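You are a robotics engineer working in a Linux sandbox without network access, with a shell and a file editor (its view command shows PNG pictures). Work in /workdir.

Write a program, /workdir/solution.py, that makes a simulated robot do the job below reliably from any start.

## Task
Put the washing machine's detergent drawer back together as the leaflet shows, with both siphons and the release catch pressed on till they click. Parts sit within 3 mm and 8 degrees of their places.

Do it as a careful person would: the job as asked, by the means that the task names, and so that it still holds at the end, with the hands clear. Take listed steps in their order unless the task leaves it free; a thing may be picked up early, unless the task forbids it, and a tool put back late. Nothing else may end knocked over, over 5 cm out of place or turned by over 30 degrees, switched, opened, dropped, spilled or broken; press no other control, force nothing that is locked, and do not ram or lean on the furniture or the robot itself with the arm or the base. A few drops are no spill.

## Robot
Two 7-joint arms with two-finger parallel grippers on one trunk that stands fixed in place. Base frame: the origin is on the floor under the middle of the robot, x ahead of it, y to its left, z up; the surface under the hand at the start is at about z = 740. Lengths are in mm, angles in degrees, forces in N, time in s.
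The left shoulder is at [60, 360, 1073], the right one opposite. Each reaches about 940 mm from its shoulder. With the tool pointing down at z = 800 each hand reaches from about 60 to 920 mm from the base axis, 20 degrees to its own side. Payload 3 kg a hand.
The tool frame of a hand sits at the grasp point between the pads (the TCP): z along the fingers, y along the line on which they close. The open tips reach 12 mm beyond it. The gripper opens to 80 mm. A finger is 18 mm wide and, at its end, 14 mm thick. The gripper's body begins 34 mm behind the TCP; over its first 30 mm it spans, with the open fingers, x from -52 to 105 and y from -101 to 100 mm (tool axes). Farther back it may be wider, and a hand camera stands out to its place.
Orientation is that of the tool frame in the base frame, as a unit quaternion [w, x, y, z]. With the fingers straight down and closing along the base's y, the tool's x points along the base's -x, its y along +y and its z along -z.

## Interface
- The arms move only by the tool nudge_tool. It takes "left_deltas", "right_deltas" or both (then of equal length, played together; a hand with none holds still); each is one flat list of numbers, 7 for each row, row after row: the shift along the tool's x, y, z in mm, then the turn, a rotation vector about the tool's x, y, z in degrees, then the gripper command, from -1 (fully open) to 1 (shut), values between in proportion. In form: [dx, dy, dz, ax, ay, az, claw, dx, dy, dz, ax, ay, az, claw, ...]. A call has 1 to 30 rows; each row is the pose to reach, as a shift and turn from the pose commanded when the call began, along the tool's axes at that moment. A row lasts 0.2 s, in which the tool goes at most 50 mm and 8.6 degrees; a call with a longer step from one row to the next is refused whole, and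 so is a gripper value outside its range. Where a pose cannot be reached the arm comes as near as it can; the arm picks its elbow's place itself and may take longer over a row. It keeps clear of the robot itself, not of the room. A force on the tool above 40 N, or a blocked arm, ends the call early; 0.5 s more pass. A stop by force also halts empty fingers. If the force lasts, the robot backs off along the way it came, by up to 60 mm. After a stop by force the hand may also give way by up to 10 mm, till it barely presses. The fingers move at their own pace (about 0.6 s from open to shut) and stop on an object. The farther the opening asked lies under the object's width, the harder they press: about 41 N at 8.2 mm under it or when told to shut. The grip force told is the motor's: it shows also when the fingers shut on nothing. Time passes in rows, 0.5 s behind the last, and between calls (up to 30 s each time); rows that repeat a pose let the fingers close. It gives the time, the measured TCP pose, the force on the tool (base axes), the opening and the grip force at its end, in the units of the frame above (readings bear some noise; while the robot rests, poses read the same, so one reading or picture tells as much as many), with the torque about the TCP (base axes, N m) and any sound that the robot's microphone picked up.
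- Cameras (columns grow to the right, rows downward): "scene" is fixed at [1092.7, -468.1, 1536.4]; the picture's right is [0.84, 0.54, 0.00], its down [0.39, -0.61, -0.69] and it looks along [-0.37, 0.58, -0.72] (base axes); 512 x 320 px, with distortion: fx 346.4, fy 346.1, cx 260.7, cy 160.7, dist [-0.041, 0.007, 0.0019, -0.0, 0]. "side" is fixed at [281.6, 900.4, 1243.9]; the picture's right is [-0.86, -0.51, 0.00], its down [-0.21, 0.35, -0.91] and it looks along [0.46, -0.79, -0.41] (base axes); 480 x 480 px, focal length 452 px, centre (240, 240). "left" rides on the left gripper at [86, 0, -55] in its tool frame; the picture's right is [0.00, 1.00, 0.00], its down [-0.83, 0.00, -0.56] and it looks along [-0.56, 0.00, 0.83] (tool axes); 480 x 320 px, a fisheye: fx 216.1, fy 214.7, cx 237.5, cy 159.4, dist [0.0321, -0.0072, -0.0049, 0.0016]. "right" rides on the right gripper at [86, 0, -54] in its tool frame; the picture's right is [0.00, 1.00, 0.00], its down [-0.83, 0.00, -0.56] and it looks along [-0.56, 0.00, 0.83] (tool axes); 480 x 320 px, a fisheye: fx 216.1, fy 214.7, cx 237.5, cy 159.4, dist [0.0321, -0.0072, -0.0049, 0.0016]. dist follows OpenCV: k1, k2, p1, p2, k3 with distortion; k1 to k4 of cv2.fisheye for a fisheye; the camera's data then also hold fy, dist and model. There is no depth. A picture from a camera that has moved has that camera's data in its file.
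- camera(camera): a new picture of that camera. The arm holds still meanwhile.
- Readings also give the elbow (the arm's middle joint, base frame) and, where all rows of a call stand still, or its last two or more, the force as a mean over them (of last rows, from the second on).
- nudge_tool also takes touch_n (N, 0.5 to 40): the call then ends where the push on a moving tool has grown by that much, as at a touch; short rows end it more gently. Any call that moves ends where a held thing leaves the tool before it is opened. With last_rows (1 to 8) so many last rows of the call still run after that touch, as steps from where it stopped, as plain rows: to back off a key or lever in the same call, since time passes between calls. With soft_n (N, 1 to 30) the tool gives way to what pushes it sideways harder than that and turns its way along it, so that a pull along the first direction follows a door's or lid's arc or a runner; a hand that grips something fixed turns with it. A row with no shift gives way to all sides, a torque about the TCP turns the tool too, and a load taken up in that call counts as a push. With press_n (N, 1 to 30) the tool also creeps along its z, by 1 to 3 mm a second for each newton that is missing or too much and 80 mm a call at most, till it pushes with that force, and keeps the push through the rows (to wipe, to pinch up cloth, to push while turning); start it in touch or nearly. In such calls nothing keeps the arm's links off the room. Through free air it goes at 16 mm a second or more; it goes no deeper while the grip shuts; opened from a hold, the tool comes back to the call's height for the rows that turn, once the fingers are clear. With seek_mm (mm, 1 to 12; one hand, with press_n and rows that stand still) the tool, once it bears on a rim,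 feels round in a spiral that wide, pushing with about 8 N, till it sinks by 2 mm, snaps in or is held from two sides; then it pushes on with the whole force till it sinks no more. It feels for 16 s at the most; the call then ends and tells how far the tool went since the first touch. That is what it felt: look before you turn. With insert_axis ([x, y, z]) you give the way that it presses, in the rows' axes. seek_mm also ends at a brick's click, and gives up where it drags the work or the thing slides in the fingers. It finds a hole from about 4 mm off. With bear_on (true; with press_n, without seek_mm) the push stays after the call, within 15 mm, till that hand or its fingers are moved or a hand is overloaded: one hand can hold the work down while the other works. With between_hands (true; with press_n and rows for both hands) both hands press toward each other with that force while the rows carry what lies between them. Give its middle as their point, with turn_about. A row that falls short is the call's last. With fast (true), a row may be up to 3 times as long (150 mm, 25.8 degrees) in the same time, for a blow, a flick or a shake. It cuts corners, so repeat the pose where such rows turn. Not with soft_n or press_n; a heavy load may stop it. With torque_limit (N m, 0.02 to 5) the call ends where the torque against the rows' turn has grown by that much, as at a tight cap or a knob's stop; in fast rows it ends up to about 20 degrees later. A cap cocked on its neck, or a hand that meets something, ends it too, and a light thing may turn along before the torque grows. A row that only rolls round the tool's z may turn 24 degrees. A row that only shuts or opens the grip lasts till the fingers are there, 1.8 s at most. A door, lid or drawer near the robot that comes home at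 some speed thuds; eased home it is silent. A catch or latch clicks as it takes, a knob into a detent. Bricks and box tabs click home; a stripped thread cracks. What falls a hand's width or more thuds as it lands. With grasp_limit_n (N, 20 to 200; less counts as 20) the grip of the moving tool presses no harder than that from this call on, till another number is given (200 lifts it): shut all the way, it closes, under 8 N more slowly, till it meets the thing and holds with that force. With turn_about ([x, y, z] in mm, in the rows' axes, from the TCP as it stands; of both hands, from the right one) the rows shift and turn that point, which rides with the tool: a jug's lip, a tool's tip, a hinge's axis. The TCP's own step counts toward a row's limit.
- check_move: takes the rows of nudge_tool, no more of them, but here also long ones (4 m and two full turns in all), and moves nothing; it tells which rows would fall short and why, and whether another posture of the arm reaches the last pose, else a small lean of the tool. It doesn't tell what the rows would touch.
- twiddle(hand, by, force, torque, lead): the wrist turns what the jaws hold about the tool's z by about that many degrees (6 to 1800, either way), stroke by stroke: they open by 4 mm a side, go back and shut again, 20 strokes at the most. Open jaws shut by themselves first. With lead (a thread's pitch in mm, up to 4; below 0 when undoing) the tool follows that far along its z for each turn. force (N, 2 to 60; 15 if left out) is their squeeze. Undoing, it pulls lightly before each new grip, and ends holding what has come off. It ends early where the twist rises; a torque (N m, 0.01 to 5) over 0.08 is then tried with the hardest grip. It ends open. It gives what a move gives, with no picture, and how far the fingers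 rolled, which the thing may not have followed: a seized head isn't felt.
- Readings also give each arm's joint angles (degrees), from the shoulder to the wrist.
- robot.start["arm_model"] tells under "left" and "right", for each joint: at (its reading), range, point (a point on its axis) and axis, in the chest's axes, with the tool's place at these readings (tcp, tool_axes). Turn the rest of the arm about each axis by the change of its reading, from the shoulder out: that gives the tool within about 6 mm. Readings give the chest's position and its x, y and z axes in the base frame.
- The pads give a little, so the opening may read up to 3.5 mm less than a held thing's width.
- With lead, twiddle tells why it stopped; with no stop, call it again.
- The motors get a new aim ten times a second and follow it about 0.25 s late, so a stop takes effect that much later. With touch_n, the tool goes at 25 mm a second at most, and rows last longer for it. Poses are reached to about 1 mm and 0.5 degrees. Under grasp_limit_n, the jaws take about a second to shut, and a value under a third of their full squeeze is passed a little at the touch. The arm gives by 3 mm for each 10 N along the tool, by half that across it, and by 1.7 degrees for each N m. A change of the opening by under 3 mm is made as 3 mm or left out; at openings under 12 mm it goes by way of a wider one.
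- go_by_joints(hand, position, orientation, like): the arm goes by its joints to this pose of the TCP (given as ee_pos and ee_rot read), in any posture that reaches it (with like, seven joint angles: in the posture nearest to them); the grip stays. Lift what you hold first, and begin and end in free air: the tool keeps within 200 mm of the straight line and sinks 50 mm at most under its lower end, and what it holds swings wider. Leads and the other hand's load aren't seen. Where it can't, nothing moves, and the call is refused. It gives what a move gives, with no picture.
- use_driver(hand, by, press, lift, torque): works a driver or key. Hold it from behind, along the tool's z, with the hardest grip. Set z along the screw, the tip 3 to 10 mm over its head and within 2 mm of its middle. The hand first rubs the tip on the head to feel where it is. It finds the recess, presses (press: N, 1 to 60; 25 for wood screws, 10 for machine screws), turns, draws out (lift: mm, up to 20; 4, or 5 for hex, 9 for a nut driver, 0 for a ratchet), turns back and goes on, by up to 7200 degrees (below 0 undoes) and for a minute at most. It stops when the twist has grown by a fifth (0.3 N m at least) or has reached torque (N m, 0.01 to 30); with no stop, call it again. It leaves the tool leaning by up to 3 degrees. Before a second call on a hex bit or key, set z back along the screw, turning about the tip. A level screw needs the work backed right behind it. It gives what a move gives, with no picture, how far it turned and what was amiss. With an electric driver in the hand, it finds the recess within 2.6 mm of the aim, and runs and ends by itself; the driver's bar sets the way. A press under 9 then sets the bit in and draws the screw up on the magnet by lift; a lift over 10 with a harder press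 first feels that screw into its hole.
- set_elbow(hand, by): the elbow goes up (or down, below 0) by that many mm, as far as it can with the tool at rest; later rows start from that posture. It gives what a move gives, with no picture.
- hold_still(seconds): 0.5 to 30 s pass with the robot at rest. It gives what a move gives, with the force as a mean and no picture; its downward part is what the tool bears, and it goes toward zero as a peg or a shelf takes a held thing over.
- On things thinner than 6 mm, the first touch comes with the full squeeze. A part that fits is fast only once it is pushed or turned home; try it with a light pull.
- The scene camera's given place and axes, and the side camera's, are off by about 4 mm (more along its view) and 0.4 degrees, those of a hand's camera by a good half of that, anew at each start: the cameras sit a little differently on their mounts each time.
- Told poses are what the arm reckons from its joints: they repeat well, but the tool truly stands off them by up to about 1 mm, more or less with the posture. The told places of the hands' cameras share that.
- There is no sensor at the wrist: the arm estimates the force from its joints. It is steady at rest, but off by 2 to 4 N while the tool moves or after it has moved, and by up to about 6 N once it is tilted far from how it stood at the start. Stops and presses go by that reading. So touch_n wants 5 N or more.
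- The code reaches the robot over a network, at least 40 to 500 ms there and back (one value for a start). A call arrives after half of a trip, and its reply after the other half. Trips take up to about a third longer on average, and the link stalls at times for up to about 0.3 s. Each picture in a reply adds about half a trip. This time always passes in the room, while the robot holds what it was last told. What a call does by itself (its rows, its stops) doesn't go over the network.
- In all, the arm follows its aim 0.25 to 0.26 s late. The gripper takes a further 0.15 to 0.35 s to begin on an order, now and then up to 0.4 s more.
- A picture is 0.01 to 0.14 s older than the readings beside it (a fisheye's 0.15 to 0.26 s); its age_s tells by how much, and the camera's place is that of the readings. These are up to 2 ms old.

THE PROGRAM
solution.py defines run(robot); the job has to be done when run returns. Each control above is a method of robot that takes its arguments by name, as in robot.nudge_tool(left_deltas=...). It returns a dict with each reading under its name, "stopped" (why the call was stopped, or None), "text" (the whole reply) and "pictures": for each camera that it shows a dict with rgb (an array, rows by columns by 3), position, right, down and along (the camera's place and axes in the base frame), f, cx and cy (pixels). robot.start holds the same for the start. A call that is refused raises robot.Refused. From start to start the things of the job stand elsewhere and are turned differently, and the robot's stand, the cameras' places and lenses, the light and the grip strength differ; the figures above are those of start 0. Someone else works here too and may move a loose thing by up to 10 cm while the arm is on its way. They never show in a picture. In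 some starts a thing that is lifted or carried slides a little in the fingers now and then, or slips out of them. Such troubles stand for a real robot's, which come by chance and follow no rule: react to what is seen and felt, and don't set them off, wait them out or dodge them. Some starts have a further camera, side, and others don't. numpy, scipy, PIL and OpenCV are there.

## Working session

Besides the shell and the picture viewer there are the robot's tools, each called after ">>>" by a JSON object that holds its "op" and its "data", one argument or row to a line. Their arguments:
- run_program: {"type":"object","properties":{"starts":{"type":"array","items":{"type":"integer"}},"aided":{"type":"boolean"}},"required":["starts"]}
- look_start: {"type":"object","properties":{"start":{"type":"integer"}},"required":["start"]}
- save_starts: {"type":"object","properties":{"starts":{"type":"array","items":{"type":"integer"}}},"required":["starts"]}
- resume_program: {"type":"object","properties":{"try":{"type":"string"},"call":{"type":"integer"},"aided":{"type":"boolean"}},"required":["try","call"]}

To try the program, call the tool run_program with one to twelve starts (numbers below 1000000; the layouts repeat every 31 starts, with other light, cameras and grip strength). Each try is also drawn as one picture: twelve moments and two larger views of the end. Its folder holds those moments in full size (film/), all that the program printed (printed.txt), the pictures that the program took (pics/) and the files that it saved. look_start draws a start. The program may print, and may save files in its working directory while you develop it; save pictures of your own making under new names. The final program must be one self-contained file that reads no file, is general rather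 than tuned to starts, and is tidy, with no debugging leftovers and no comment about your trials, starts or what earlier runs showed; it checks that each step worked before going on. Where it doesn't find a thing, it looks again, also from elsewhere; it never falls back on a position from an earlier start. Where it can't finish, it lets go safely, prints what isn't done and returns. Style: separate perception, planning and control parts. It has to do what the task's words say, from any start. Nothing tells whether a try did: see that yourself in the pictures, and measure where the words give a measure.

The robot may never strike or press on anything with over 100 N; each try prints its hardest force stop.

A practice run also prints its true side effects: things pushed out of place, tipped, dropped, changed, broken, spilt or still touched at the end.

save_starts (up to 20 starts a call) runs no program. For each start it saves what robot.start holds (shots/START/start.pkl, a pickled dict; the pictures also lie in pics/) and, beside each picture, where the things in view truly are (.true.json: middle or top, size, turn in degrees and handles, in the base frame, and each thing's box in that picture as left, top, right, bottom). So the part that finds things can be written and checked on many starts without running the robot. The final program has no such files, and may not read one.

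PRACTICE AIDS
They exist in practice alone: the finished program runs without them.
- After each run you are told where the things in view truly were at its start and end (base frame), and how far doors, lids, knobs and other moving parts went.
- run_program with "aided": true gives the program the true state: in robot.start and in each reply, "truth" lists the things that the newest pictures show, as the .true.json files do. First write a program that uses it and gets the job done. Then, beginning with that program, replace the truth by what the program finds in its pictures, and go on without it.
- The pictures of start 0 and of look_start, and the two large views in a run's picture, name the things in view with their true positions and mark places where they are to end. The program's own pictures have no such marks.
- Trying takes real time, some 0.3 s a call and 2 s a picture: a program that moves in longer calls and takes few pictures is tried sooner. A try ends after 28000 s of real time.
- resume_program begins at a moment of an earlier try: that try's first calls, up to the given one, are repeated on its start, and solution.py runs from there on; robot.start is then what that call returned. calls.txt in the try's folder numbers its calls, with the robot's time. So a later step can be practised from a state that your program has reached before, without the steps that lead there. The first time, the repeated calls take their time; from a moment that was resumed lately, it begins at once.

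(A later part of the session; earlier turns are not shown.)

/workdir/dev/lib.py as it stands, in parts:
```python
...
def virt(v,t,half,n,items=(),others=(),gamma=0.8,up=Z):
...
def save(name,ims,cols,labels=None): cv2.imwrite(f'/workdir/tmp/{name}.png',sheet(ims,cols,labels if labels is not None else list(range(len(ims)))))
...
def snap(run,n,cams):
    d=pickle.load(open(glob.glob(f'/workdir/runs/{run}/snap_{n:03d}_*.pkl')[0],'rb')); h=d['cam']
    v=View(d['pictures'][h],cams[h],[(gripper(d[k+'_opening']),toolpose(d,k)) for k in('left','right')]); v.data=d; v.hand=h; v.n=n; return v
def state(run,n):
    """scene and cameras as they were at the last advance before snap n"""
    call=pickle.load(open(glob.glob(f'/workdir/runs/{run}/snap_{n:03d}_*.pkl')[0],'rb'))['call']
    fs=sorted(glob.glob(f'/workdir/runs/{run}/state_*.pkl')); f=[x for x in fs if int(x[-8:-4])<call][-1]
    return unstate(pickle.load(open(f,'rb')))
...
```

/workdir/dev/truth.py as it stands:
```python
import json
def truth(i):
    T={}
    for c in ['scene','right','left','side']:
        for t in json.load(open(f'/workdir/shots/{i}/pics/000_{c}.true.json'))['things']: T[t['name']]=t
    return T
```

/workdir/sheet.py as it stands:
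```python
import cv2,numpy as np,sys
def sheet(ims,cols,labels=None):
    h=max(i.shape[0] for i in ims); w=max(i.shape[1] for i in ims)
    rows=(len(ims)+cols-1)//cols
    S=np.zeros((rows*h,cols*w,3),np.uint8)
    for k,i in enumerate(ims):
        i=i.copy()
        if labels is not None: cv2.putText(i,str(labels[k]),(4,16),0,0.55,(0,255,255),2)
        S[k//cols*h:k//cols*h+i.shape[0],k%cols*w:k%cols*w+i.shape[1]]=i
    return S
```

>>> {"op": "run_program", "data": {
  "starts": [234,265,296,223,224,225,226,227,228,229,230,231]
}}

```text
start 234: the program ran to its end; ended at 780 s after 488 calls; force stops 0; side effects: none; picture: runs/024_start234/film.png
truly, at the start (base frame, mm): detergent drawer shell middle [637.0, -117.0, 760.0], turned -20.0 degrees; liquid gate middle [786.0, -315.0, 774.0], turned -89.0 degrees; fluff sieve middle [787.0, -385.0, 774.0], turned -89.0 degrees; tab basket middle [896.0, -389.0, 767.0], turned 3.0 degrees; siphon cover middle [688.0, 112.0, 750.0], turned -13.0 degrees; front panel middle [682.0, 208.0, 773.0], turned -83.0 degrees; blue siphon middle [730.0, 351.0, 749.0], turned 57.0 degrees; green siphon middle [692.0, -323.0, 749.0], turned -168.0 degrees; release catch middle [853.0, -170.0, 751.0], turned 155.0 degrees
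truly, at the end (base frame, mm): detergent drawer shell middle [576.0, -97.0, 760.0], turned -35.0 degrees; liquid gate middle [553.0, -142.0, 772.0], turned -34.0 degrees; fluff sieve middle [679.0, -108.0, 772.0], turned -34.0 degrees; tab basket middle [542.0, -15.0, 771.0], turned 146.0 degrees; siphon cover middle [556.0, -84.0, 784.0], turned -35.0 degrees; front panel middle [469.0, -24.0, 774.0], turned -35.0 degrees; blue siphon middle [520.0, -59.0, 759.0], turned -68.0 degrees; green siphon middle [594.0, -110.0, 759.0], turned -58.0 degrees; release catch middle [658.0, -154.0, 779.0], turned -34.0 degrees
The drawer is put together.

start 265: the program ran to its end; ended at 966 s after 505 calls; force stops 0; side effects: none; picture: runs/024_start265/film.png
truly, at the start (base frame, mm): detergent drawer shell middle [637.0, -117.0, 760.0], turned -20.0 degrees; liquid gate middle [786.0, -315.0, 774.0], turned -89.0 degrees; fluff sieve middle [787.0, -385.0, 774.0], turned -89.0 degrees; tab basket middle [896.0, -389.0, 767.0], turned 3.0 degrees; siphon cover middle [688.0, 112.0, 750.0], turned -13.0 degrees; front panel middle [682.0, 208.0, 773.0], turned -83.0 degrees; blue siphon middle [730.0, 351.0, 749.0], turned 57.0 degrees; green siphon middle [692.0, -323.0, 749.0], turned -168.0 degrees; release catch middle [853.0, -170.0, 751.0], turned 155.0 degrees
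truly, at the end (base frame, mm): detergent drawer shell middle [572.0, -97.0, 760.0], turned -34.0 degrees; liquid gate middle [549.0, -141.0, 772.0], turned -34.0 degrees; fluff sieve middle [674.0, -107.0, 772.0], turned -34.0 degrees; tab basket middle [538.0, -14.0, 771.0], turned 146.0 degrees; siphon cover middle [553.0, -85.0, 784.0], turned -34.0 degrees; front panel middle [464.0, -23.0, 774.0], turned -34.0 degrees; blue siphon middle [516.0, -59.0, 759.0], turned -57.0 degrees; green siphon middle [590.0, -110.0, 759.0], turned -56.0 degrees; release catch middle [654.0, -153.0, 779.0], turned -35.0 degrees
The drawer is put together.

start 296: the program ran to its end; ended at 893 s after 520 calls; force stops 0; side effects: none; picture: runs/024_start296/film.png
truly, at the start (base frame, mm): detergent drawer shell middle [637.0, -117.0, 760.0], turned -20.0 degrees; liquid gate middle [786.0, -315.0, 774.0], turned -89.0 degrees; fluff sieve middle [787.0, -385.0, 774.0], turned -89.0 degrees; tab basket middle [896.0, -389.0, 767.0], turned 3.0 degrees; siphon cover middle [688.0, 112.0, 750.0], turned -13.0 degrees; front panel middle [682.0, 208.0, 773.0], turned -83.0 degrees; blue siphon middle [730.0, 351.0, 749.0], turned 57.0 degrees; green siphon middle [692.0, -323.0, 749.0], turned -168.0 degrees; release catch middle [853.0, -170.0, 751.0], turned 155.0 degrees; slotted block middle [787.0, -350.0, 750.0], turned -89.0 degrees
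truly, at the end (base frame, mm): detergent drawer shell middle [575.0, -102.0, 760.0], turned -32.0 degrees; liquid gate middle [554.0, -146.0, 772.0], turned -31.0 degrees; fluff sieve middle [678.0, -108.0, 772.0], turned -32.0 degrees; tab basket middle [538.0, -20.0, 771.0], turned 148.0 degrees; siphon cover middle [566.0, -92.0, 790.0], turned -10.0 degrees; front panel middle [465.0, -33.0, 774.0], turned -32.0 degrees; blue siphon middle [517.0, -66.0, 759.0], turned -99.0 degrees; green siphon middle [594.0, -114.0, 759.0], turned -2.0 degrees; release catch middle [659.0, -155.0, 779.0], turned -32.0 degrees
The drawer is put together.

start 223: the program ran to its end; ended at 705 s after 407 calls; force stops 0; side effects: none; picture: runs/024_start223/film.png
truly, at the start (base frame, mm): detergent drawer shell middle [733.0, 9.0, 760.0], turned -89.0 degrees; liquid gate middle [851.0, -228.0, 774.0], turned -124.0 degrees; fluff sieve middle [812.0, -286.0, 774.0], turned -124.0 degrees; tab basket middle [726.0, -477.0, 767.0], turned -8.0 degrees; siphon cover middle [801.0, 248.0, 750.0], turned -175.0 degrees; front panel middle [553.0, 341.0, 773.0], turned 75.0 degrees; blue siphon middle [869.0, 65.0, 749.0], turned 155.0 degrees; green siphon middle [563.0, -59.0, 749.0], turned 119.0 degrees; release catch middle [672.0, -246.0, 751.0], turned -43.0 degrees; slotted block middle [832.0, -257.0, 750.0], turned -124.0 degrees
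truly, at the end (base frame, mm): detergent drawer shell middle [505.0, 104.0, 760.0], turned -180.0 degrees; liquid gate middle [498.0, 153.0, 772.0], turned 1.0 degrees; fluff sieve middle [415.0, 54.0, 772.0], turned 0.0 degrees; tab basket middle [581.0, 56.0, 771.0], turned 0.0 degrees; siphon cover middle [528.0, 104.0, 784.0], turned 0.0 degrees; front panel middle [634.0, 106.0, 774.0], turned -180.0 degrees; blue siphon middle [572.0, 105.0, 759.0], turned 22.0 degrees; green siphon middle [482.0, 104.0, 759.0], turned 0.0 degrees; release catch middle [405.0, 104.0, 779.0], turned 1.0 degrees
The drawer is put together.

start 224: the program ran to its end; ended at 826 s after 451 calls; force stops 0; side effects: none; picture: runs/024_start224/film.png
truly, at the start (base frame, mm): detergent drawer shell middle [605.0, 23.0, 760.0], turned 145.0 degrees; liquid gate middle [781.0, -328.0, 774.0], turned -78.0 degrees; fluff sieve middle [795.0, -397.0, 774.0], turned -78.0 degrees; tab basket middle [593.0, -284.0, 767.0], turned -61.0 degrees; siphon cover middle [731.0, 408.0, 750.0], turned 110.0 degrees; front panel middle [539.0, 310.0, 773.0], turned 51.0 degrees; blue siphon middle [793.0, 125.0, 749.0], turned 166.0 degrees; green siphon middle [903.0, -418.0, 749.0], turned -124.0 degrees; release catch middle [867.0, -40.0, 751.0], turned 46.0 degrees; slotted block middle [788.0, -363.0, 750.0], turned -78.0 degrees
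truly, at the end (base frame, mm): detergent drawer shell middle [527.0, 60.0, 760.0], turned 176.0 degrees; liquid gate middle [524.0, 109.0, 772.0], turned -4.0 degrees; fluff sieve middle [432.0, 18.0, 772.0], turned -4.0 degrees; tab basket middle [599.0, 5.0, 771.0], turned -4.0 degrees; siphon cover middle [549.0, 58.0, 784.0], turned -5.0 degrees; front panel middle [656.0, 50.0, 774.0], turned 176.0 degrees; blue siphon middle [594.0, 55.0, 759.0], turned -160.0 degrees; green siphon middle [504.0, 62.0, 759.0], turned 17.0 degrees; release catch middle [427.0, 67.0, 779.0], turned 176.0 degrees
The drawer is put together.

start 225: the program ran to its end; ended at 820 s after 422 calls; force stops 0; side effects: none; picture: runs/024_start225/film.png
truly, at the start (base frame, mm): detergent drawer shell middle [720.0, -57.0, 760.0], turned -180.0 degrees; liquid gate middle [739.0, -277.0, 774.0], turned -96.0 degrees; fluff sieve middle [732.0, -347.0, 774.0], turned -96.0 degrees; tab basket middle [818.0, -475.0, 767.0], turned -170.0 degrees; siphon cover middle [817.0, 353.0, 750.0], turned -62.0 degrees; front panel middle [753.0, 143.0, 773.0], turned 159.0 degrees; blue siphon middle [627.0, 127.0, 749.0], turned -80.0 degrees; green siphon middle [850.0, 89.0, 749.0], turned 138.0 degrees; release catch middle [880.0, -285.0, 751.0], turned -75.0 degrees; slotted block middle [736.0, -312.0, 750.0], turned -96.0 degrees
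truly, at the end (base frame, mm): detergent drawer shell middle [541.0, -134.0, 760.0], turned -105.0 degrees; liquid gate middle [492.0, -128.0, 772.0], turned 75.0 degrees; fluff sieve middle [565.0, -234.0, 772.0], turned -104.0 degrees; tab basket middle [607.0, -73.0, 771.0], turned 75.0 degrees; siphon cover middle [546.0, -112.0, 784.0], turned -105.0 degrees; front panel middle [573.0, -8.0, 774.0], turned -105.0 degrees; blue siphon middle [558.0, -69.0, 759.0], turned 166.0 degrees; green siphon middle [535.0, -156.0, 759.0], turned 143.0 degrees; release catch middle [515.0, -231.0, 779.0], turned 75.0 degrees
The drawer is put together.

start 226: the program ran to its end; ended at 884 s after 454 calls; force stops 0; side effects: none; picture: runs/024_start226/film.png
truly, at the start (base frame, mm): detergent drawer shell middle [696.0, 2.0, 760.0], turned 171.0 degrees; liquid gate middle [823.0, -169.0, 774.0], turned -126.0 degrees; fluff sieve middle [781.0, -225.0, 774.0], turned -126.0 degrees; tab basket middle [692.0, -341.0, 767.0], turned -64.0 degrees; siphon cover middle [807.0, 326.0, 750.0], turned 65.0 degrees; front panel middle [811.0, 160.0, 773.0], turned 96.0 degrees; blue siphon middle [680.0, 240.0, 749.0], turned -43.0 degrees; green siphon middle [864.0, 11.0, 749.0], turned -53.0 degrees; release catch middle [642.0, -144.0, 751.0], turned 92.0 degrees; slotted block middle [802.0, -197.0, 750.0], turned -126.0 degrees
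truly, at the end (base frame, mm): detergent drawer shell middle [525.0, 22.0, 760.0], turned -159.0 degrees; liquid gate middle [502.0, 65.0, 772.0], turned -159.0 degrees; fluff sieve middle [458.0, -57.0, 772.0], turned -159.0 degrees; tab basket middle [614.0, 4.0, 771.0], turned 21.0 degrees; siphon cover middle [547.0, 30.0, 784.0], turned 21.0 degrees; front panel middle [647.0, 69.0, 774.0], turned -159.0 degrees; blue siphon middle [589.0, 46.0, 759.0], turned 22.0 degrees; green siphon middle [505.0, 14.0, 759.0], turned 180.0 degrees; release catch middle [432.0, -14.0, 779.0], turned 21.0 degrees
The drawer is put together.

start 227: the program ran to its end; ended at 651 s after 417 calls; force stops 0; side effects: none; picture: runs/024_start227/film.png
truly, at the start (base frame, mm): detergent drawer shell middle [676.0, -80.0, 760.0], turned -116.0 degrees; liquid gate middle [714.0, -276.0, 774.0], turned -98.0 degrees; fluff sieve middle [704.0, -345.0, 774.0], turned -98.0 degrees; tab basket middle [697.0, -511.0, 767.0], turned -120.0 degrees; siphon cover middle [800.0, 409.0, 750.0], turned 23.0 degrees; front panel middle [532.0, 224.0, 773.0], turned 147.0 degrees; blue siphon middle [765.0, 193.0, 749.0], turned -115.0 degrees; green siphon middle [729.0, -420.0, 749.0], turned -47.0 degrees; release catch middle [791.0, -337.0, 751.0], turned -106.0 degrees; slotted block middle [709.0, -310.0, 750.0], turned -98.0 degrees
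truly, at the end (base frame, mm): detergent drawer shell middle [562.0, -95.0, 760.0], turned -116.0 degrees; liquid gate middle [514.0, -79.0, 772.0], turned 65.0 degrees; fluff sieve middle [566.0, -198.0, 772.0], turned 64.0 degrees; tab basket middle [638.0, -48.0, 771.0], turned 65.0 degrees; siphon cover middle [571.0, -76.0, 784.0], turned 64.0 degrees; front panel middle [617.0, 22.0, 774.0], turned -116.0 degrees; blue siphon middle [591.0, -34.0, 759.0], turned 65.0 degrees; green siphon middle [552.0, -115.0, 759.0], turned 88.0 degrees; release catch middle [518.0, -185.0, 779.0], turned -116.0 degrees; slotted block middle [709.0, -310.0, 750.0], turned -98.0 degrees
The drawer is put together.

start 228: the program ran to its end; ended at 738 s after 397 calls; force stops 0; side effects: none; picture: runs/024_start228/film.png
truly, at the start (base frame, mm): detergent drawer shell middle [797.0, -75.0, 760.0], turned 171.0 degrees; liquid gate middle [767.0, -230.0, 774.0], turned -81.0 degrees; fluff sieve middle [778.0, -299.0, 774.0], turned -81.0 degrees; tab basket middle [595.0, -163.0, 767.0], turned -145.0 degrees; siphon cover middle [656.0, 179.0, 750.0], turned -64.0 degrees; front panel middle [833.0, 295.0, 773.0], turned -138.0 degrees; blue siphon middle [585.0, 301.0, 749.0], turned -144.0 degrees; green siphon middle [667.0, -397.0, 749.0], turned 14.0 degrees; release catch middle [775.0, -383.0, 751.0], turned 165.0 degrees; slotted block middle [772.0, -264.0, 750.0], turned -81.0 degrees
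truly, at the end (base frame, mm): detergent drawer shell middle [523.0, 33.0, 760.0], turned 95.0 degrees; liquid gate middle [571.0, 43.0, 772.0], turned -85.0 degrees; fluff sieve middle [466.0, 119.0, 772.0], turned -85.0 degrees; tab basket middle [481.0, -47.0, 771.0], turned 94.0 degrees; siphon cover middle [525.0, 10.0, 784.0], turned -85.0 degrees; front panel middle [534.0, -97.0, 774.0], turned 95.0 degrees; blue siphon middle [529.0, -35.0, 759.0], turned -85.0 degrees; green siphon middle [521.0, 55.0, 759.0], turned -84.0 degrees; release catch middle [514.0, 132.0, 779.0], turned -85.0 degrees
The drawer is put together.

start 229: the program ran to its end; ended at 704 s after 449 calls; force stops 0; side effects: none; picture: runs/024_start229/film.png
truly, at the start (base frame, mm): detergent drawer shell middle [598.0, 146.0, 760.0], turned -156.0 degrees; liquid gate middle [720.0, -103.0, 774.0], turned -60.0 degrees; fluff sieve middle [755.0, -163.0, 774.0], turned -60.0 degrees; tab basket middle [859.0, -167.0, 767.0], turned -66.0 degrees; siphon cover middle [710.0, 365.0, 750.0], turned -171.0 degrees; front panel middle [761.0, 541.0, 773.0], turned -2.0 degrees; blue siphon middle [597.0, 435.0, 749.0], turned 167.0 degrees; green siphon middle [811.0, 176.0, 749.0], turned -146.0 degrees; release catch middle [830.0, 60.0, 751.0], turned -30.0 degrees
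truly, at the end (base frame, mm): detergent drawer shell middle [525.0, 61.0, 760.0], turned -172.0 degrees; liquid gate middle [512.0, 108.0, 772.0], turned 8.0 degrees; fluff sieve middle [442.0, 0.0, 772.0], turned 8.0 degrees; tab basket middle [607.0, 23.0, 771.0], turned 8.0 degrees; siphon cover middle [547.0, 64.0, 784.0], turned -172.0 degrees; front panel middle [654.0, 80.0, 774.0], turned -172.0 degrees; blue siphon middle [592.0, 71.0, 759.0], turned -15.0 degrees; green siphon middle [503.0, 58.0, 759.0], turned 30.0 degrees; release catch middle [427.0, 47.0, 779.0], turned -172.0 degrees
The drawer is put together.

start 230: the program ran to its end; ended at 679 s after 420 calls; force stops 0; side effects: none; picture: runs/024_start230/film.png
truly, at the start (base frame, mm): detergent drawer shell middle [583.0, 23.0, 760.0], turned -149.0 degrees; liquid gate middle [833.0, -31.0, 774.0], turned -62.0 degrees; fluff sieve middle [866.0, -93.0, 774.0], turned -62.0 degrees; tab basket middle [692.0, -351.0, 767.0], turned -61.0 degrees; siphon cover middle [849.0, 422.0, 750.0], turned 118.0 degrees; front panel middle [580.0, 315.0, 773.0], turned -20.0 degrees; blue siphon middle [785.0, 136.0, 749.0], turned -9.0 degrees; green siphon middle [530.0, -147.0, 749.0], turned 38.0 degrees; release catch middle [699.0, -178.0, 751.0], turned -77.0 degrees
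truly, at the end (base frame, mm): detergent drawer shell middle [526.0, 40.0, 760.0], turned -164.0 degrees; liquid gate middle [506.0, 85.0, 772.0], turned 16.0 degrees; fluff sieve middle [452.0, -33.0, 772.0], turned 16.0 degrees; tab basket middle [612.0, 14.0, 771.0], turned 16.0 degrees; siphon cover middle [548.0, 46.0, 784.0], turned 16.0 degrees; front panel middle [651.0, 76.0, 774.0], turned -164.0 degrees; blue siphon middle [591.0, 59.0, 759.0], turned 16.0 degrees; green siphon middle [504.0, 34.0, 759.0], turned -95.0 degrees; release catch middle [430.0, 12.0, 779.0], turned -164.0 degrees
The drawer is put together.

start 231: the program ran to its end; ended at 715 s after 439 calls; force stops 0; side effects: none; picture: runs/024_start231/film.png
truly, at the start (base frame, mm): detergent drawer shell middle [661.0, 80.0, 760.0], turned -77.0 degrees; liquid gate middle [785.0, -185.0, 774.0], turned -85.0 degrees; fluff sieve middle [792.0, -255.0, 774.0], turned -85.0 degrees; tab basket middle [646.0, -399.0, 767.0], turned -135.0 degrees; siphon cover middle [719.0, 271.0, 750.0], turned 4.0 degrees; front panel middle [747.0, 498.0, 773.0], turned 123.0 degrees; blue siphon middle [851.0, 122.0, 749.0], turned -74.0 degrees; green siphon middle [596.0, -278.0, 749.0], turned 55.0 degrees; release catch middle [771.0, -354.0, 751.0], turned 96.0 degrees
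truly, at the end (base frame, mm): detergent drawer shell middle [556.0, -13.0, 760.0], turned -62.0 degrees; liquid gate middle [516.0, -41.0, 772.0], turned -62.0 degrees; fluff sieve middle [641.0, -70.0, 772.0], turned -62.0 degrees; tab basket middle [563.0, 76.0, 771.0], turned -62.0 degrees; siphon cover middle [545.0, 7.0, 784.0], turned -61.0 degrees; front panel middle [494.0, 102.0, 774.0], turned -62.0 degrees; blue siphon middle [524.0, 47.0, 759.0], turned 97.0 degrees; green siphon middle [566.0, -33.0, 759.0], turned -39.0 degrees; release catch middle [603.0, -101.0, 779.0], turned 118.0 degrees
The drawer is put together.
```

```bash
cd /workdir && ./sb 024; W=210 ./lg 024_start296 | awk '/== advance \(cover\)/{f=1} f' | head -90
```

```text
024_start223: 
024_start224: 
024_start225: 
024_start226: green siphon is not where it was
024_start227: 
024_start228: 
024_start229: 
024_start230: !! REFUSED go_by_joints it found no way there; nothing moved
024_start231: 
024_start234: basket slipped out of the fingers
024_start265: 2 basket slipped out of the fingers
024_start296: blue siphon slipped out of the fingers;basket slipped out of the fingers
== advance (cover)
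== pick (cover)
-- choose_grasp (cover) -> (Hold(left cover w31) [686.9 111.9 739.4 y-13.6 t0.3] [0.0 0.0 0.0 y0.0 t0.0])
-- track (cover v60) -> True (<6986 c0.90 e0.74 s0.96> <6985 c0.90 e0.74 s0.96>) [687.5 112.0 740.0 y-13.4 t0.2]
-- track (cover v61) -> True (<4948 c0.85 e0.69 s0.90> <4736 c0.83 e0.40 s0.80>) [687.8 112.4 739.9 y-13.3 t0.2]
-- choose_way (Hold(left cover w31)) -> Way(0.2 [556.6 -83.6 773.2 y-34.7 t0.1] True None)
== insert ([556.6 -83.6 773.2 y-34.7 t0.1])
== line_up ([-28.5 -0.0 33.8 y0.0 t0.0] 12.20)
-- gauge (Hold(left cover w31) (v62 v63)) -> True ((0.24 0.35 694) ((0.43 696 [ 1.9 0.1 -1.1 0.3 1.1 -1.2] [0.2 0.2 0.2 0.1 0.4 0.1]) (0.61 1378 [ 0.2 -0.4 -0.4 0.1 -0.4 0.1] [0.1 0.1 0.1 0.1 0.1 0. ]) [ 0.6 0.
== line_up ([-28.5 -0.0 33.8 y0.0 t0.0] 8.70)
-- gauge (Hold(left cover w31) (v64 v65)) -> True ((0.38 0.41 695) ((0.44 695 [0.1 0. 0.4 0.1 0.3 0.1] [0.2 0.2 0.2 0.1 0.4 0.1]) (0.60 1367 [-0.5 0.1 -0.6 -0. -0.2 0. ] [0.1 0.1 0.1 0.1 0.1 0. ]) [ 0.6 0.6 -1.
== push_home ([-28.5 -0.0 33.8 y0.0 t0.0] 2)
-- push_home ([-28.5 -0.0 33.8 y0.0 t0.0] 2) -> True (1.31)
-- misfit (cover (v66 v67)) -> (0.39 0.72) ((0.30 0.30 0.30) ((0.30 559 [-0.3 -0. 0.1 0.5 -0.5 0.3] [0.2 0.2 0.3 0.4 0.3 0.2]) (0.41 1361 [-0.7 -1.1 0.2 -0.3 -0.1 0.8] [0.1 0.1 0.2 0.1 0.1 0.1]))) [555.5 -84.9 
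== advance (release catch)
== pick (release catch)
-- choose_grasp (release catch) -> (Hold(right release catch w26) [852.3 -169.5 739.7 y154.6 t0.0] [0.0 0.0 0.0 y0.0 t0.0])
-- track (release catch v68) -> True (<133 c0.46 e0.68 s0.77> <130 c0.45 e0.68 s0.77>) [854.0 -169.9 739.6 y154.9 t0.0]
-- track (release catch v69) -> True (<417 c0.56 e0.61 s0.77> <431 c0.57 e0.43 s0.77>) [853.4 -169.9 739.5 y154.3 t0.0]
-- choose_way (Hold(right release catch w26)) -> Way(0.8 [657.3 -153.5 768.7 y-33.8 t0.4] True None)
== insert ([657.3 -153.5 768.7 y-33.8 t0.4])
== line_up ([94.0 0.0 28.0 y0.0 t0.0] 18)
-- gauge (Hold(right release catch w26) (v70 v71)) -> True ((0.59 0.60 128) ((0.61 128 [-0.6 0.2 0.3 -0.1 -1.1 0.1] [0.4 0.2 0.3 0.4 0.7 0.5]) (0.70 965 [-0.6 -4.1 -0.2 -0.1 0. 1.7] [0.1 0.1 0.2 0.1 0.1 0.1]) [
== line_up ([94.0 0.0 28.0 y0.0 t0.0] 14.50)
-- gauge (Hold(right release catch w26) (v72 v73)) -> True ((0.66 0.66 107) ((0.67 107 [ 0. 0.1 -0.1 -0. -0.2 -0.1] [0.5 0.2 0.4 0.4 0.6 0.5]) (0.69 881 [ 0. 0.1 -0.1 -0.1 0.1 0. ] [0.1 0.1 0.2 0.1 0.1 0.1]) [ 
== push_home ([94.0 0.0 28.0 y0.0 t0.0] 2)
-- push_home ([94.0 0.0 28.0 y0.0 t0.0] 2) -> True (-0.25)
-- misfit (release catch (v74 v75)) -> (1.61 0.46) ((0.67 0.43 0.31 0.21 0.27) ((0.67 208 [ 0.3 -0.2 -1.6 -0.3 -0.1 0.3] [0.2 0.2 0.3 0.8 0.8 0.5]) (0.72 944 [ 0.1 -0. -0.4 -0.1 0.1 0. ] [0.1 0.1 0.2 0.1 0.1 0.
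== advance (sieve)
== pick (sieve)
-- choose_grasp (sieve) -> (Hold(right sieve w12) [786.1 -384.1 745.7 y91.4 t0.0] [0.0 0.0 0.0 y0.0 t0.0])
-- track (sieve v76) -> True (<551 c0.87 e0.42 s0.76> <561 c0.87 e0.50 s0.66>) [786.2 -384.4 745.6 y91.1 t0.0]
-- track (sieve v77) -> True (<812 c0.90 e0.63 s0.76> <809 c0.91 e0.62 s0.75>) [786.3 -384.5 745.7 y91.4 t0.0]
-- choose_way (Hold(right sieve w12)) -> Way(0.1 [676.9 -109.1 743.2 y147.9 t0.1] True None)
== insert ([676.9 -109.1 743.2 y147.9 t0.1])
== line_up ([85.0 49.0 3.7 y180.0 t0.0] 42.30)
-- gauge (Hold(right sieve w12) (v78 v79)) -> True ((0.42 0.44 194) ((0.52 195 [-0.9 0.2 0.7 0.1 -1.2 0.2] [0.5 0.2 0.3 0.3 0.8 0.4]) (0.68 1001 [-0.3 0.9 -0.5 -0.3 -0. 0. ] [0.1 0.1 0.2 0.1 0.1 0.1]) [ 0.5 -0.
== line_up ([85.0 49.0 3.7 y180.0 t0.0] 38.80)
-- gauge (Hold(right sieve w12) (v80 v81)) -> True ((0.46 0.48 195) ((0.56 195 [ 0.2 -0.1 0.1 0.5 0.5 -0.1] [0.5 0.2 0.3 0.2 0.8 0.4]) (0.67 993 [ 0.1 -0. -0.5 -0.2 0. -0. ] [0.1 0.1 0.2 0.1 0.1 0.1]) [ 0.3 0. 
== push_home ([85.0 49.0 3.7 y180.0 t0.0] 3)
-- push_home ([85.0 49.0 3.7 y180.0 t0.0] 3) -> True (0.12)
-- misfit (sieve (v82 v83)) -> (0.64 0.74) ((0.34 0.27 0.28 0.24 0.20 0.23 0.21 0.17 0.19 0.17 0.20 0.18) ((0.34 151 [-0.1 -0.2 -0.7 0.1 -0.4 0.6] [0.4 0.5 0.6 0.9 0.8 0.6]) (0.70 922 [ 0.7 0.2 -0.3 -0.2 0. 0.2
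== advance (gate)
== pick (gate)
-- choose_grasp (gate) -> (Hold(right gate w12) [785.3 -314.5 746.4 y-86.9 t0.0] [0.0 0.0 0.0 y0.0 t0.0])
-- track (gate v84) -> True (<738 c0.94 e0.66 s0.94> <738 c0.94 e0.66 s0.94>) [785.0 -314.7 746.2 y-88.4 t0.0]
-- track (gate v85) -> True (<1024 c0.91 e0.60 s0.94> <1024 c0.91 e0.59 s0.94>) [785.1 -314.4 745.9 y-88.7 t0.1]
-- choose_way (Hold(right gate w12)) -> Way(0.3 [553.4 -146.0 743.6 y-32.0 t0.2] True None)
== insert ([553.4 -146.0 743.6 y-32.0 t0.2])
== line_up ([0.0 -49.0 3.7 y-0.0 t0.0] 42.30)
-- gauge (Hold(right gate w12) (v86 v87)) -> True ((0.62 0.64 196) ((0.70 196 [-0.7 0.1 0.5 0.3 -0.8 0. ] [0.4 0.2 0.3 0.3 0.6 0.4]) (0.62 988 [-0.1 0.1 -0. -0. -0.3 -0. ] [0.2 0.1 0.2 0.1 0.1 0.1]) [ 0. 0.1 -0
== line_up ([0.0 -49.0 3.7 y-0.0 t0.0] 38.80)
-- gauge (Hold(right gate w12) (v88 v89)) -> True ((0.62 0.63 196) ((0.67 196 [-0.2 0. 0.1 0. -0.4 0. ] [0.4 0.2 0.3 0.3 0.6 0.4]) (0.62 953 [ 0. 0.2 -0.2 -0. -0.2 -0. ] [0.2 0.2 0.2 0.1 0.1 0.1]) [ 0.1 0.3 0. 
== push_home ([0.0 -49.0 3.7 y-0.0 t0.0] 3)
-- push_home ([0.0 -49.0 3.7 y-0.0 t0.0] 3) -> True (0.22)
-- misfit (gate (v90 v91)) -> (0.97 1.25) ((0.49 0.37 0.32 0.29 0.31 0.33 0.23 0.23 0.22 0.23 0.22 0.22) ((0.49 149 [ 0.1 -0.3 -1. -0.2 -0.5 1.1] [0.4 0.4 0.5 0.9 0.8 0.6]) (0.60 951 [-0.3 0.1 -0.2 0. -0.1 0. ]
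== advance (basket)
== pick (basket)
-- choose_grasp (basket) -> (Hold(right basket w32.0) [895.3 -388.7 740.2 y3.7 t0.2] [0.0 0.0 0.0 y0.0 t0.0])
-- track (basket v92) -> True (<3875 c0.96 e0.62 s1.00> <3876 c0.96 e0.62 s1.00>) [896.5 -388.7 739.4 y3.1 t0.2]
-- track (basket v93) -> True (<4841 c0.93 e0.53 s0.99> <4843 c0.93 e0.53 s0.99>) [897.2 -388.8 738.5 y2.8 t0.1]
-- choose_way (Hold(right basket w32.0)) -> Way(7.6 [560.0 -400.0 740.0 y120.0 t0.0] False None)
== put_down ([560.0 -400.0 740.0 y120.0 t0.0])
!! SETBACK the basket slipped out of the fingers
== advance (basket)
== find (basket)
-- doubts (shell (v94 v95)) -> False [579.2 -104.1 739.8 y-32.0 t0.1]
-- doubts (front panel (v94 v95)) -> False [681.5 205.5 739.1 y-83.2 t0.2]
-- doubts (block (v94 v95)) -> False (<4118 c0.66 e0.73 s0.66>) [785.1 -349.5 740.5 y90.7 t0.1]
-- sightings (basket (v94 v95)) -> ([ 897.61 -382.82 748. ]) None
-- sightings (basket (v96 v97 v98) 40) -> ([ 903.61 -376.82 748. ]) None
-- scrutinise (basket (v96 v97 v98)) -> True (<10360 c0.93 e0.55 s0.97> <10360 c0.93 e0.55 s0.97> <10355 c0.93 e0.55 s0.96> <10082 c0.89 e0.33 s0.90>) [898.9 -380.2 740.2 y0.8 t0.0]
== pick (basket)
-- choose_grasp (basket) -> (Hold(right basket w32.0) [898.9 -380.2 740.2 y0.8 t0.0] [0.0 0.0 0.0 y0.0 t0.0])
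-- track (basket v99) -> True (<3890 c0.96 e0.64 s1.00> <3894 c0.96 e0.64 s1.00>) [900.4 -379.9 739.4 y0.7 t0.1]
-- track (basket v100) -> True (<4798 c0.92 e0.55 s0.99> <4804 c0.93 e0.55 s0.99>) [901.2 -380.1 739.8 y0.6 t0.2]
-- choose_way (Hold(right basket w32.0)) -> Way(7.6 [560.0 -400.0 740.0 y120.0 t0.0] False None)
== put_down ([560.0 -400.0 740.0 y120.0 t0.0])
-- gauge (Hold(right basket w32.0) (v101)) -> True ((0.59 0.59 209) ((0.66 208 [-0. 0.3 0.3 -0.1 -0.2 0.2] [0.2 0.2 0.4 0.3 0.3 0.2]))) [560.1 -399.8 757.1 y119.7 t0.3]
-- track (basket v102) -> True (<2065 c0.71 e0.71 s0.53> <2071 c0.71 e0.71 s0.53>) [559.9 -399.7 738.1 y120.4 t0.1]
== advance (basket)
== pick (basket)
-- choose_grasp (basket) -> (Hold(right basket w12.0) [559.9 -399.7 738.1 y120.4 t0.1] [0.0 0.0 0.0 y0.0 t0.0])
-- track (basket v103) -> True (<3476 c0.88 e0.67 s0.99> <3480 c0.88 e0.66 s0.99>) [562.5 -400.8 737.7 y120.5 t0.2]
-- track (basket v104) -> True (<2442 c0.79 e0.57 s1.00> <2444 c0.79 e0.56 s1.00>) [562.7 -400.7 738.4 y120.2 t0.3]
-- choose_way (Hold(right basket w12.0)) -> Way(0.1 [536.1 -19.3 743.4 y148.0 t0.1] True None)
== insert ([536.1 -19.3 743.4 y148.0 t0.1])
== line_up ([-81.5 49.0 3.7 y180.0 t0.0] 42.30)
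-- gauge (Hold(right basket w12.0) (v105 v106)) -> True ((0.56 0.57 536) ((0.65 536 [ 1.3 0.2 -1.1 0. -0.8 -0.1] [0.2 0.1 0.2 0.2 0.3 0.2]) (0.61 639 [ 0.3 -0.3 -0.7 -0. 0.1 -0.1] [0.2 0.2 0.3 0.1 0.1 0.1]) [0.
== line_up ([-81.5 49.0 3.7 y180.0 t0.0] 38.80)
```

View /workdir/runs/024_start296/film.png

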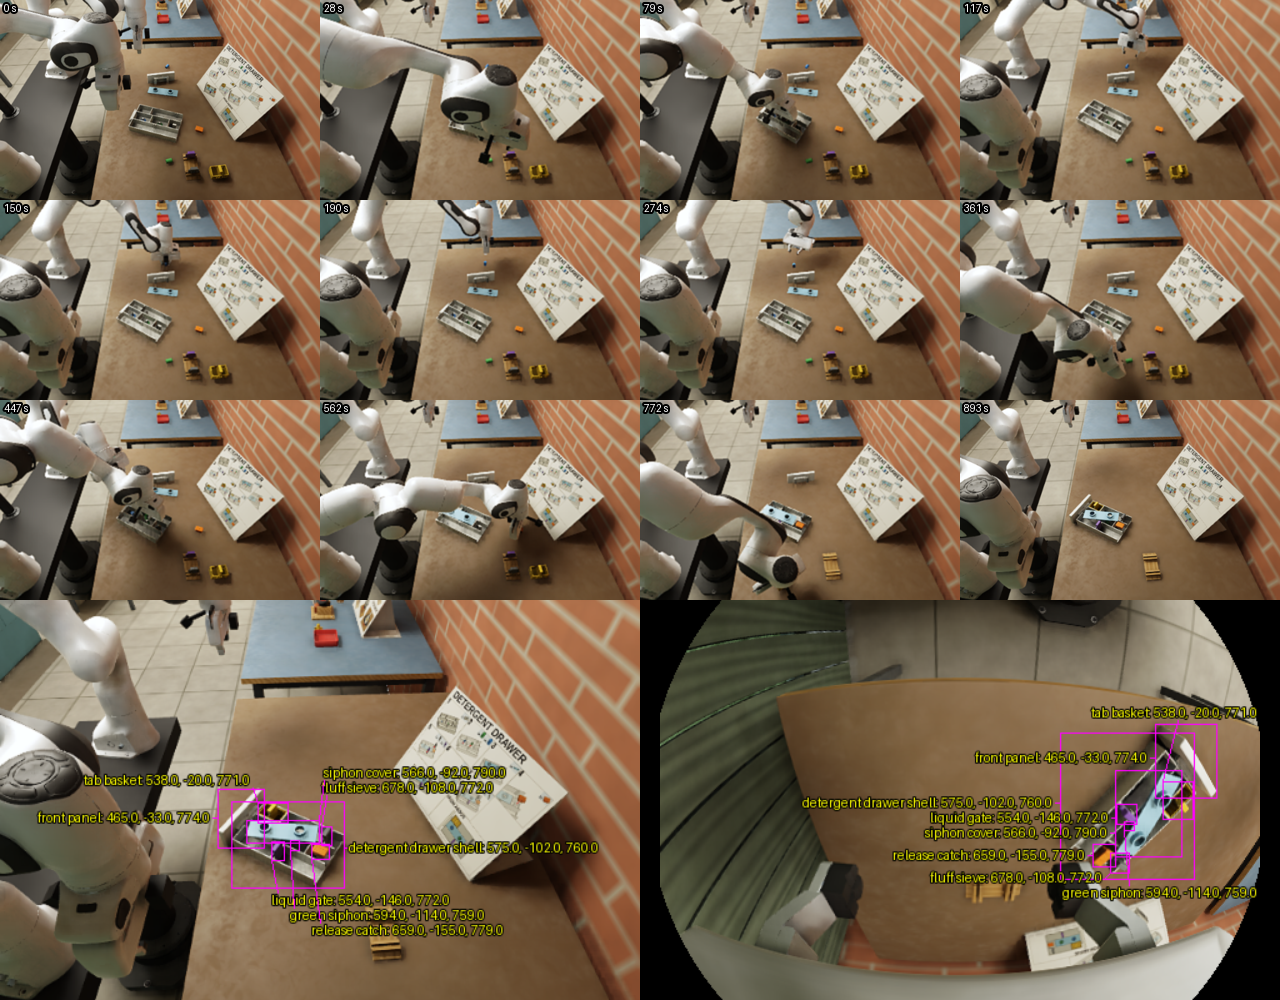

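```bash
cd /workdir && grep -n "" runs/024_start296/log.txt | awk '/insert \(\[536.1/{f=1} f' | cut -d: -f2- | sed 's/ q \[.*//; s/  */ /g' | cut -c1-200 | head -110
```

```text
== insert ([536.1 -19.3 743.4 y148.0 t0.1])
 [458] t=793.8 nudge r n=7 [562.4, -400.5, 918.5] F [1.1, -0.3, -0.1] o 12.0
 [459] t=796.6 go_by r n=0 {'like': [34.0, 18.0, 2.0, 119.0, -1.0, 43.0, -22.0]} [536.7, -20.6, 918.2] F [0.4, -1.0, 0.9] o 12.0
 [460] t=799.0 nudge r n=5 [536.0, -18.4, 848.4] F [-0.8, -0.5, 0.1] o 12.0
 [461] t=801.7 go_by l n=0 {'like': [35.0, -15.0, -4.0, 159.0, 50.0, 16.0, -75.0]} [440.8, 154.4, 959.9] F [0.1, -0.9, 1.3] o 80.1
 [462] t=802.5 nudge l n=1 [441.0, 154.9, 960.0] F [-0.1, -1.4, 2.0] o 80.1
== line_up ([-81.5 49.0 3.7 y180.0 t0.0] 42.30)
 [463] snap 105 right
 [464] snap 106 left
-- gauge (Hold(right basket w12.0) (v105 v106)) -> True ((0.56 0.57 536) ((0.65 536 [ 1.3 0.2 -1.1 0. -0.8 -0.1] [0.2 0.1 0.2 0.2 0.3 0.2]) (0.61 639 [ 0.3 -0.3 -0.7 -0. 0.1 -0.1] [0.2 0.2 0.3 0.1 0.1
 [465] t=806.5 nudge r n=10 [537.7, -17.2, 836.5] F [0.8, 1.7, 4.9] o 12.0
== line_up ([-81.5 49.0 3.7 y180.0 t0.0] 38.80)
 [466] snap 107 right
 [467] snap 108 left
-- gauge (Hold(right basket w12.0) (v107 v108)) -> True ((0.56 0.55 536) ((0.62 535 [ 0.1 -0.1 -0.2 0. -0.4 -0.2] [0.2 0.1 0.2 0.2 0.3 0.2]) (0.60 590 [ 0.2 0. -0.5 -0.1 0.1 0.1] [0.2 0.2 0.2 0.1 0.1 
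 [468] t=809.5 nudge r n=5 [537.2, -19.0, 828.2] F [0.5, -0.9, 1.0] o 12.0
 [469] t=810.5 nudge r n=2 [538.0, -19.0, 830.5] F [0.2, -0.9, 0.1] o 12.0
 [470] t=811.6 nudge r n=2 [537.3, -18.0, 830.2] F [0.6, -0.9, 0.6] o 12.0
 [471] t=812.6 nudge r n=2 [538.1, -17.9, 831.1] F [0.0, -1.1, 0.8] o 12.0
 [472] t=813.6 nudge r n=2 [537.6, -18.2, 830.3] F [0.2, -1.1, 0.8] o 12.0
 [473] t=815.5 nudge r n=6 [537.6, -17.9, 822.1] F [-0.4, -1.3, 1.2] o 12.0
== push_home ([-81.5 49.0 3.7 y180.0 t0.0] 3)
 [474] t=817.9 nudge r n=9 [538.2, -17.7, 792.7] F [0.0, -2.1, 4.4] o 12.0
 [475] t=819.0 nudge r n=2 [538.2, -17.6, 792.6] F [-0.6, -3.5, 10.8] o 12.0
 [476] t=820.1 nudge r n=2 [538.2, -17.6, 792.6] F [-2.5, -3.8, 16.7] o 12.0
 [477] t=821.1 nudge r n=2 [538.3, -17.6, 792.6] F [0.6, -1.4, 8.0] o 12.0
-- push_home ([-81.5 49.0 3.7 y180.0 t0.0] 3) -> True (0.78) 0.0s
 [478] t=823.2 nudge r n=3 [538.3, -17.5, 792.6] F [0.5, -1.6, 1.7] o 21.0
 [479] t=824.9 nudge r n=5 [538.0, -18.1, 835.0] F [0.5, 0.4, 0.2] o 21.0
 [480] snap 109 right
 [481] snap 110 left
-- misfit (basket (v109 v110)) -> (1.48 0.38) ((0.65 0.38 0.47 0.33 0.28 0.25 0.20 0.20 0.19 0.13 0.15 0.20) ((0.65 264 [ 0.9 0.3 -1.1 0.3 -0.1 0.1] [0.2 0.2 0.3 0.5 0.4 0.3]) (0.61 685 [-0.5 -0.4 -0.
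 [482] t=828.4 go_by l n=0 {'like': [-11.0, -34.0, -1.0, 156.0, -0.0, 58.0, -11.0]} [399.8, 429.9, 1039.9] F [1.2, -2.3, 1.2] o 80.1
 [483] t=829.2 nudge l n=1 [399.8, 430.0, 1039.9] F [1.4, -2.3, 1.2] o 80.1
== advance (front panel)
== pick (front panel)
-- choose_grasp (front panel) -> (Hold(left front panel w18) [681.5 205.5 739.1 y-83.2 t0.2] [0.0 0.0 0.0 y0.0 t0.0]) 0.3s
 [484] t=831.0 nudge r n=4 [538.0, -18.2, 859.0] F [0.9, -1.3, 0.1] o 21.0
 [485] t=833.0 nudge r n=3 [538.0, -18.0, 858.9] F [0.9, -1.2, 0.6] o 80.1
 [486] t=835.5 go_by r n=0 {'like': [-11.0, -34.0, -1.0, 156.0, -0.0, 58.0, -11.0]} [399.6, -430.0, 1040.4] F [0.1, 1.8, -1.0] o 80.1
 [487] t=836.4 nudge r n=1 [400.0, -430.0, 1040.4] F [0.0, 1.9, -0.7] o 80.1
 [488] t=838.2 nudge l n=3 [399.6, 430.1, 1039.7] F [0.9, -1.3, 1.4] o 28.5
 [489] t=842.5 go_by l n=0 {'like': [13.0, 30.0, 1.0, 107.0, -1.0, 42.0, -159.0]} [680.5, 213.3, 867.1] F [0.5, -0.7, -0.3] o 28.5
 [490] t=844.0 nudge l n=4 [680.4, 213.4, 842.7] F [1.5, -0.7, 1.3] o 28.5
 [491] snap 111 left
-- track (front panel v111) -> True (<3656 c0.73 e0.58 s0.84> <3656 c0.73 e0.58 s0.84>) [681.7 206.3 739.1 y-83.2 t0.1] 0.1s
 [492] t=845.7 nudge l n=4 [680.4, 214.3, 832.9] F [1.0, -1.5, 1.5] o 28.5
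 [493] t=848.4 nudge l n=10 {'touch_n': 12} [681.0, 213.7, 798.3] F [0.2, -0.1, -0.2] o 28.5
 [494] snap 112 left
-- track (front panel v112) -> True (<1638 c0.54 e0.42 s0.62> <1668 c0.55 e0.42 s0.62>) [681.4 206.1 739.1 y-82.9 t0.2] 0.1s
 [495] t=850.4 nudge l n=3 [681.0, 214.0, 798.2] F [0.8, -0.1, 0.8] o 18.0
-- choose_way (Hold(left front panel w18)) -> Way(0.2 [465.9 -33.8 740.6 y-32.1 t0.0] True None) 0.0s
== insert ([465.9 -33.8 740.6 y-32.1 t0.0])
 [496] t=852.3 nudge l n=6 [680.9, 213.5, 898.2] F [-0.2, 0.2, 0.8] o 18.0
 [497] t=855.1 go_by l n=0 {'like': [42.0, 16.0, 2.0, 126.0, -1.0, 38.0, -78.0]} [459.0, -29.0, 898.1] F [0.6, 0.1, -1.1] o 18.0
 [498] t=856.5 nudge l n=4 [459.3, -28.9, 857.3] F [1.1, -0.7, 0.1] o 18.0
 [499] t=860.8 go_by r n=0 {'like': [17.0, 26.0, 3.0, 102.0, 21.0, 72.0, -140.0]} [590.3, -104.7, 937.8] F [-1.0, -0.8, 0.6] o 80.1
 [500] t=861.6 nudge r n=1 [590.3, -105.2, 937.4] F [-1.2, -0.8, 0.8] o 80.1
== line_up ([-133.7 0.0 1.0 y-0.0 t0.0] 45)
 [501] snap 113 left
 [502] snap 114 right
-- gauge (Hold(left front panel w18) (v113 v114)) -> True ((0.39 0.41 405) ((0.51 412 [ 0.4 -0.5 -1. 0.3 0.2 0.3] [0.3 0.1 0.4 0.3 0.2 0.2]) (0.71 608 [ 0.1 0.1 -0.4 -0.1 -0.1 -0. ] [0.2 0.2 0.2 0.1 0
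 [503] t=866.4 nudge l n=7 [459.7, -29.0, 843.5] F [0.3, -0.9, 1.1] o 18.0
== line_up ([-133.7 0.0 1.0 y-0.0 t0.0] 41.50)
 [504] snap 115 left
 [505] snap 116 right
-- gauge (Hold(left front panel w18) (v115 v116)) -> True ((0.40 0.41 413) ((0.54 412 [-0.1 -0.3 -0.2 0.1 -0.1 0.3] [0.3 0.1 0.4 0.3 0.2 0.1]) (0.72 567 [-0.2 0.2 -0.3 -0.1 -0.1 0. ] [0.2 0.2 0.2 0.1 
 [506] t=870.9 nudge l n=5 [459.8, -29.5, 839.9] F [1.8, 1.2, 0.8] o 18.0
 [507] t=872.7 nudge l n=6 [459.3, -29.2, 831.8] F [0.0, -0.3, -0.7] o 18.0
== push_home ([-133.7 0.0 1.0 y-0.0 t0.0] 3)
 [508] t=875.4 nudge l n=10 [460.5, -29.9, 799.4] F [0.2, -0.6, 3.5] o 18.0
 [509] t=876.4 nudge l n=2 [460.5, -30.0, 799.4] F [1.0, 1.6, 8.3] o 18.0
 [510] t=877.4 nudge l n=2 [460.3, -30.1, 799.4] F [2.0, -1.4, -0.4] o 18.0
-- push_home ([-133.7 0.0 1.0 y-0.0 t0.0] 3) -> True (1.16) 0.0s
 [511] t=879.1 nudge l n=3 [460.3, -30.1, 799.4] F [1.9, -1.5, -0.5] o 27.0
 [512] t=880.7 nudge l n=5 [459.9, -29.8, 844.2] F [0.7, -1.0, 0.9] o 27.0
 [513] snap 117 left
 [514] snap 118 right
-- misfit (front panel (v117 v118)) -> (1.03 0.85) ((0.46 0.41 0.35 0.36 0.36 0.31 0.30 0.28 0.21 0.22 0.22 0.22) ((0.46 346 [ 0.4 -0.1 1.1 -0.1 -0.7 0. ] [0.2 0.3 0.4 0.3 0.4 0.1]) (0.77 564 [ 0.6 -0
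 [515] t=885.5 go_by r n=0 {'like': [-11.0, -34.0, -1.0, 156.0, -0.0, 58.0, -11.0]} [399.9, -429.6, 1040.1] F [-0.6, -0.4, 1.7] o 80.1
 [516] t=886.3 nudge r n=1 [399.9, -430.5, 1040.2] F [0.5, 0.6, 1.3] o 80.1
 [517] t=887.8 nudge l n=4 [459.8, -29.9, 869.0] F [-0.7, -0.5, 0.3] o 27.0
 [518] t=889.8 nudge l n=3 [459.8, -29.9, 868.9] F [-0.5, -0.3, 0.5] o 79.8
 [519] t=892.3 go_by l n=0 {'like': [-11.0, -34.0, -1.0, 156.0, -0.0, 58.0, -11.0]} [399.9, 430.3, 1040.3] F [-0.4, -1.8, 1.9] o 79.8
 [520] t=893.2 nudge l n=1 [400.0, 430.2, 1040.3] F [0.4, -0.9, 1.5] o 79.8
trouble Setback('the basket slipped out of the fingers')
cpu 150.448383985 wall 1388.5820608139038
```

```bash
cd /workdir && cat > dev/t62.py <<'P'
exec(open('/workdir/dev/lib.py').read())
run='024_start296'
sc,cams=state(run,110)
ns=[66,67,71,75,79,83,87,91,106,110,114,118]
V=[snap(run,n,cams) for n in ns]
save('cv',[virt(v,(556,-85,785),(130,90),420) for v in V],3,ns)
P
python dev/t62.py
```

```text
(no output)
```

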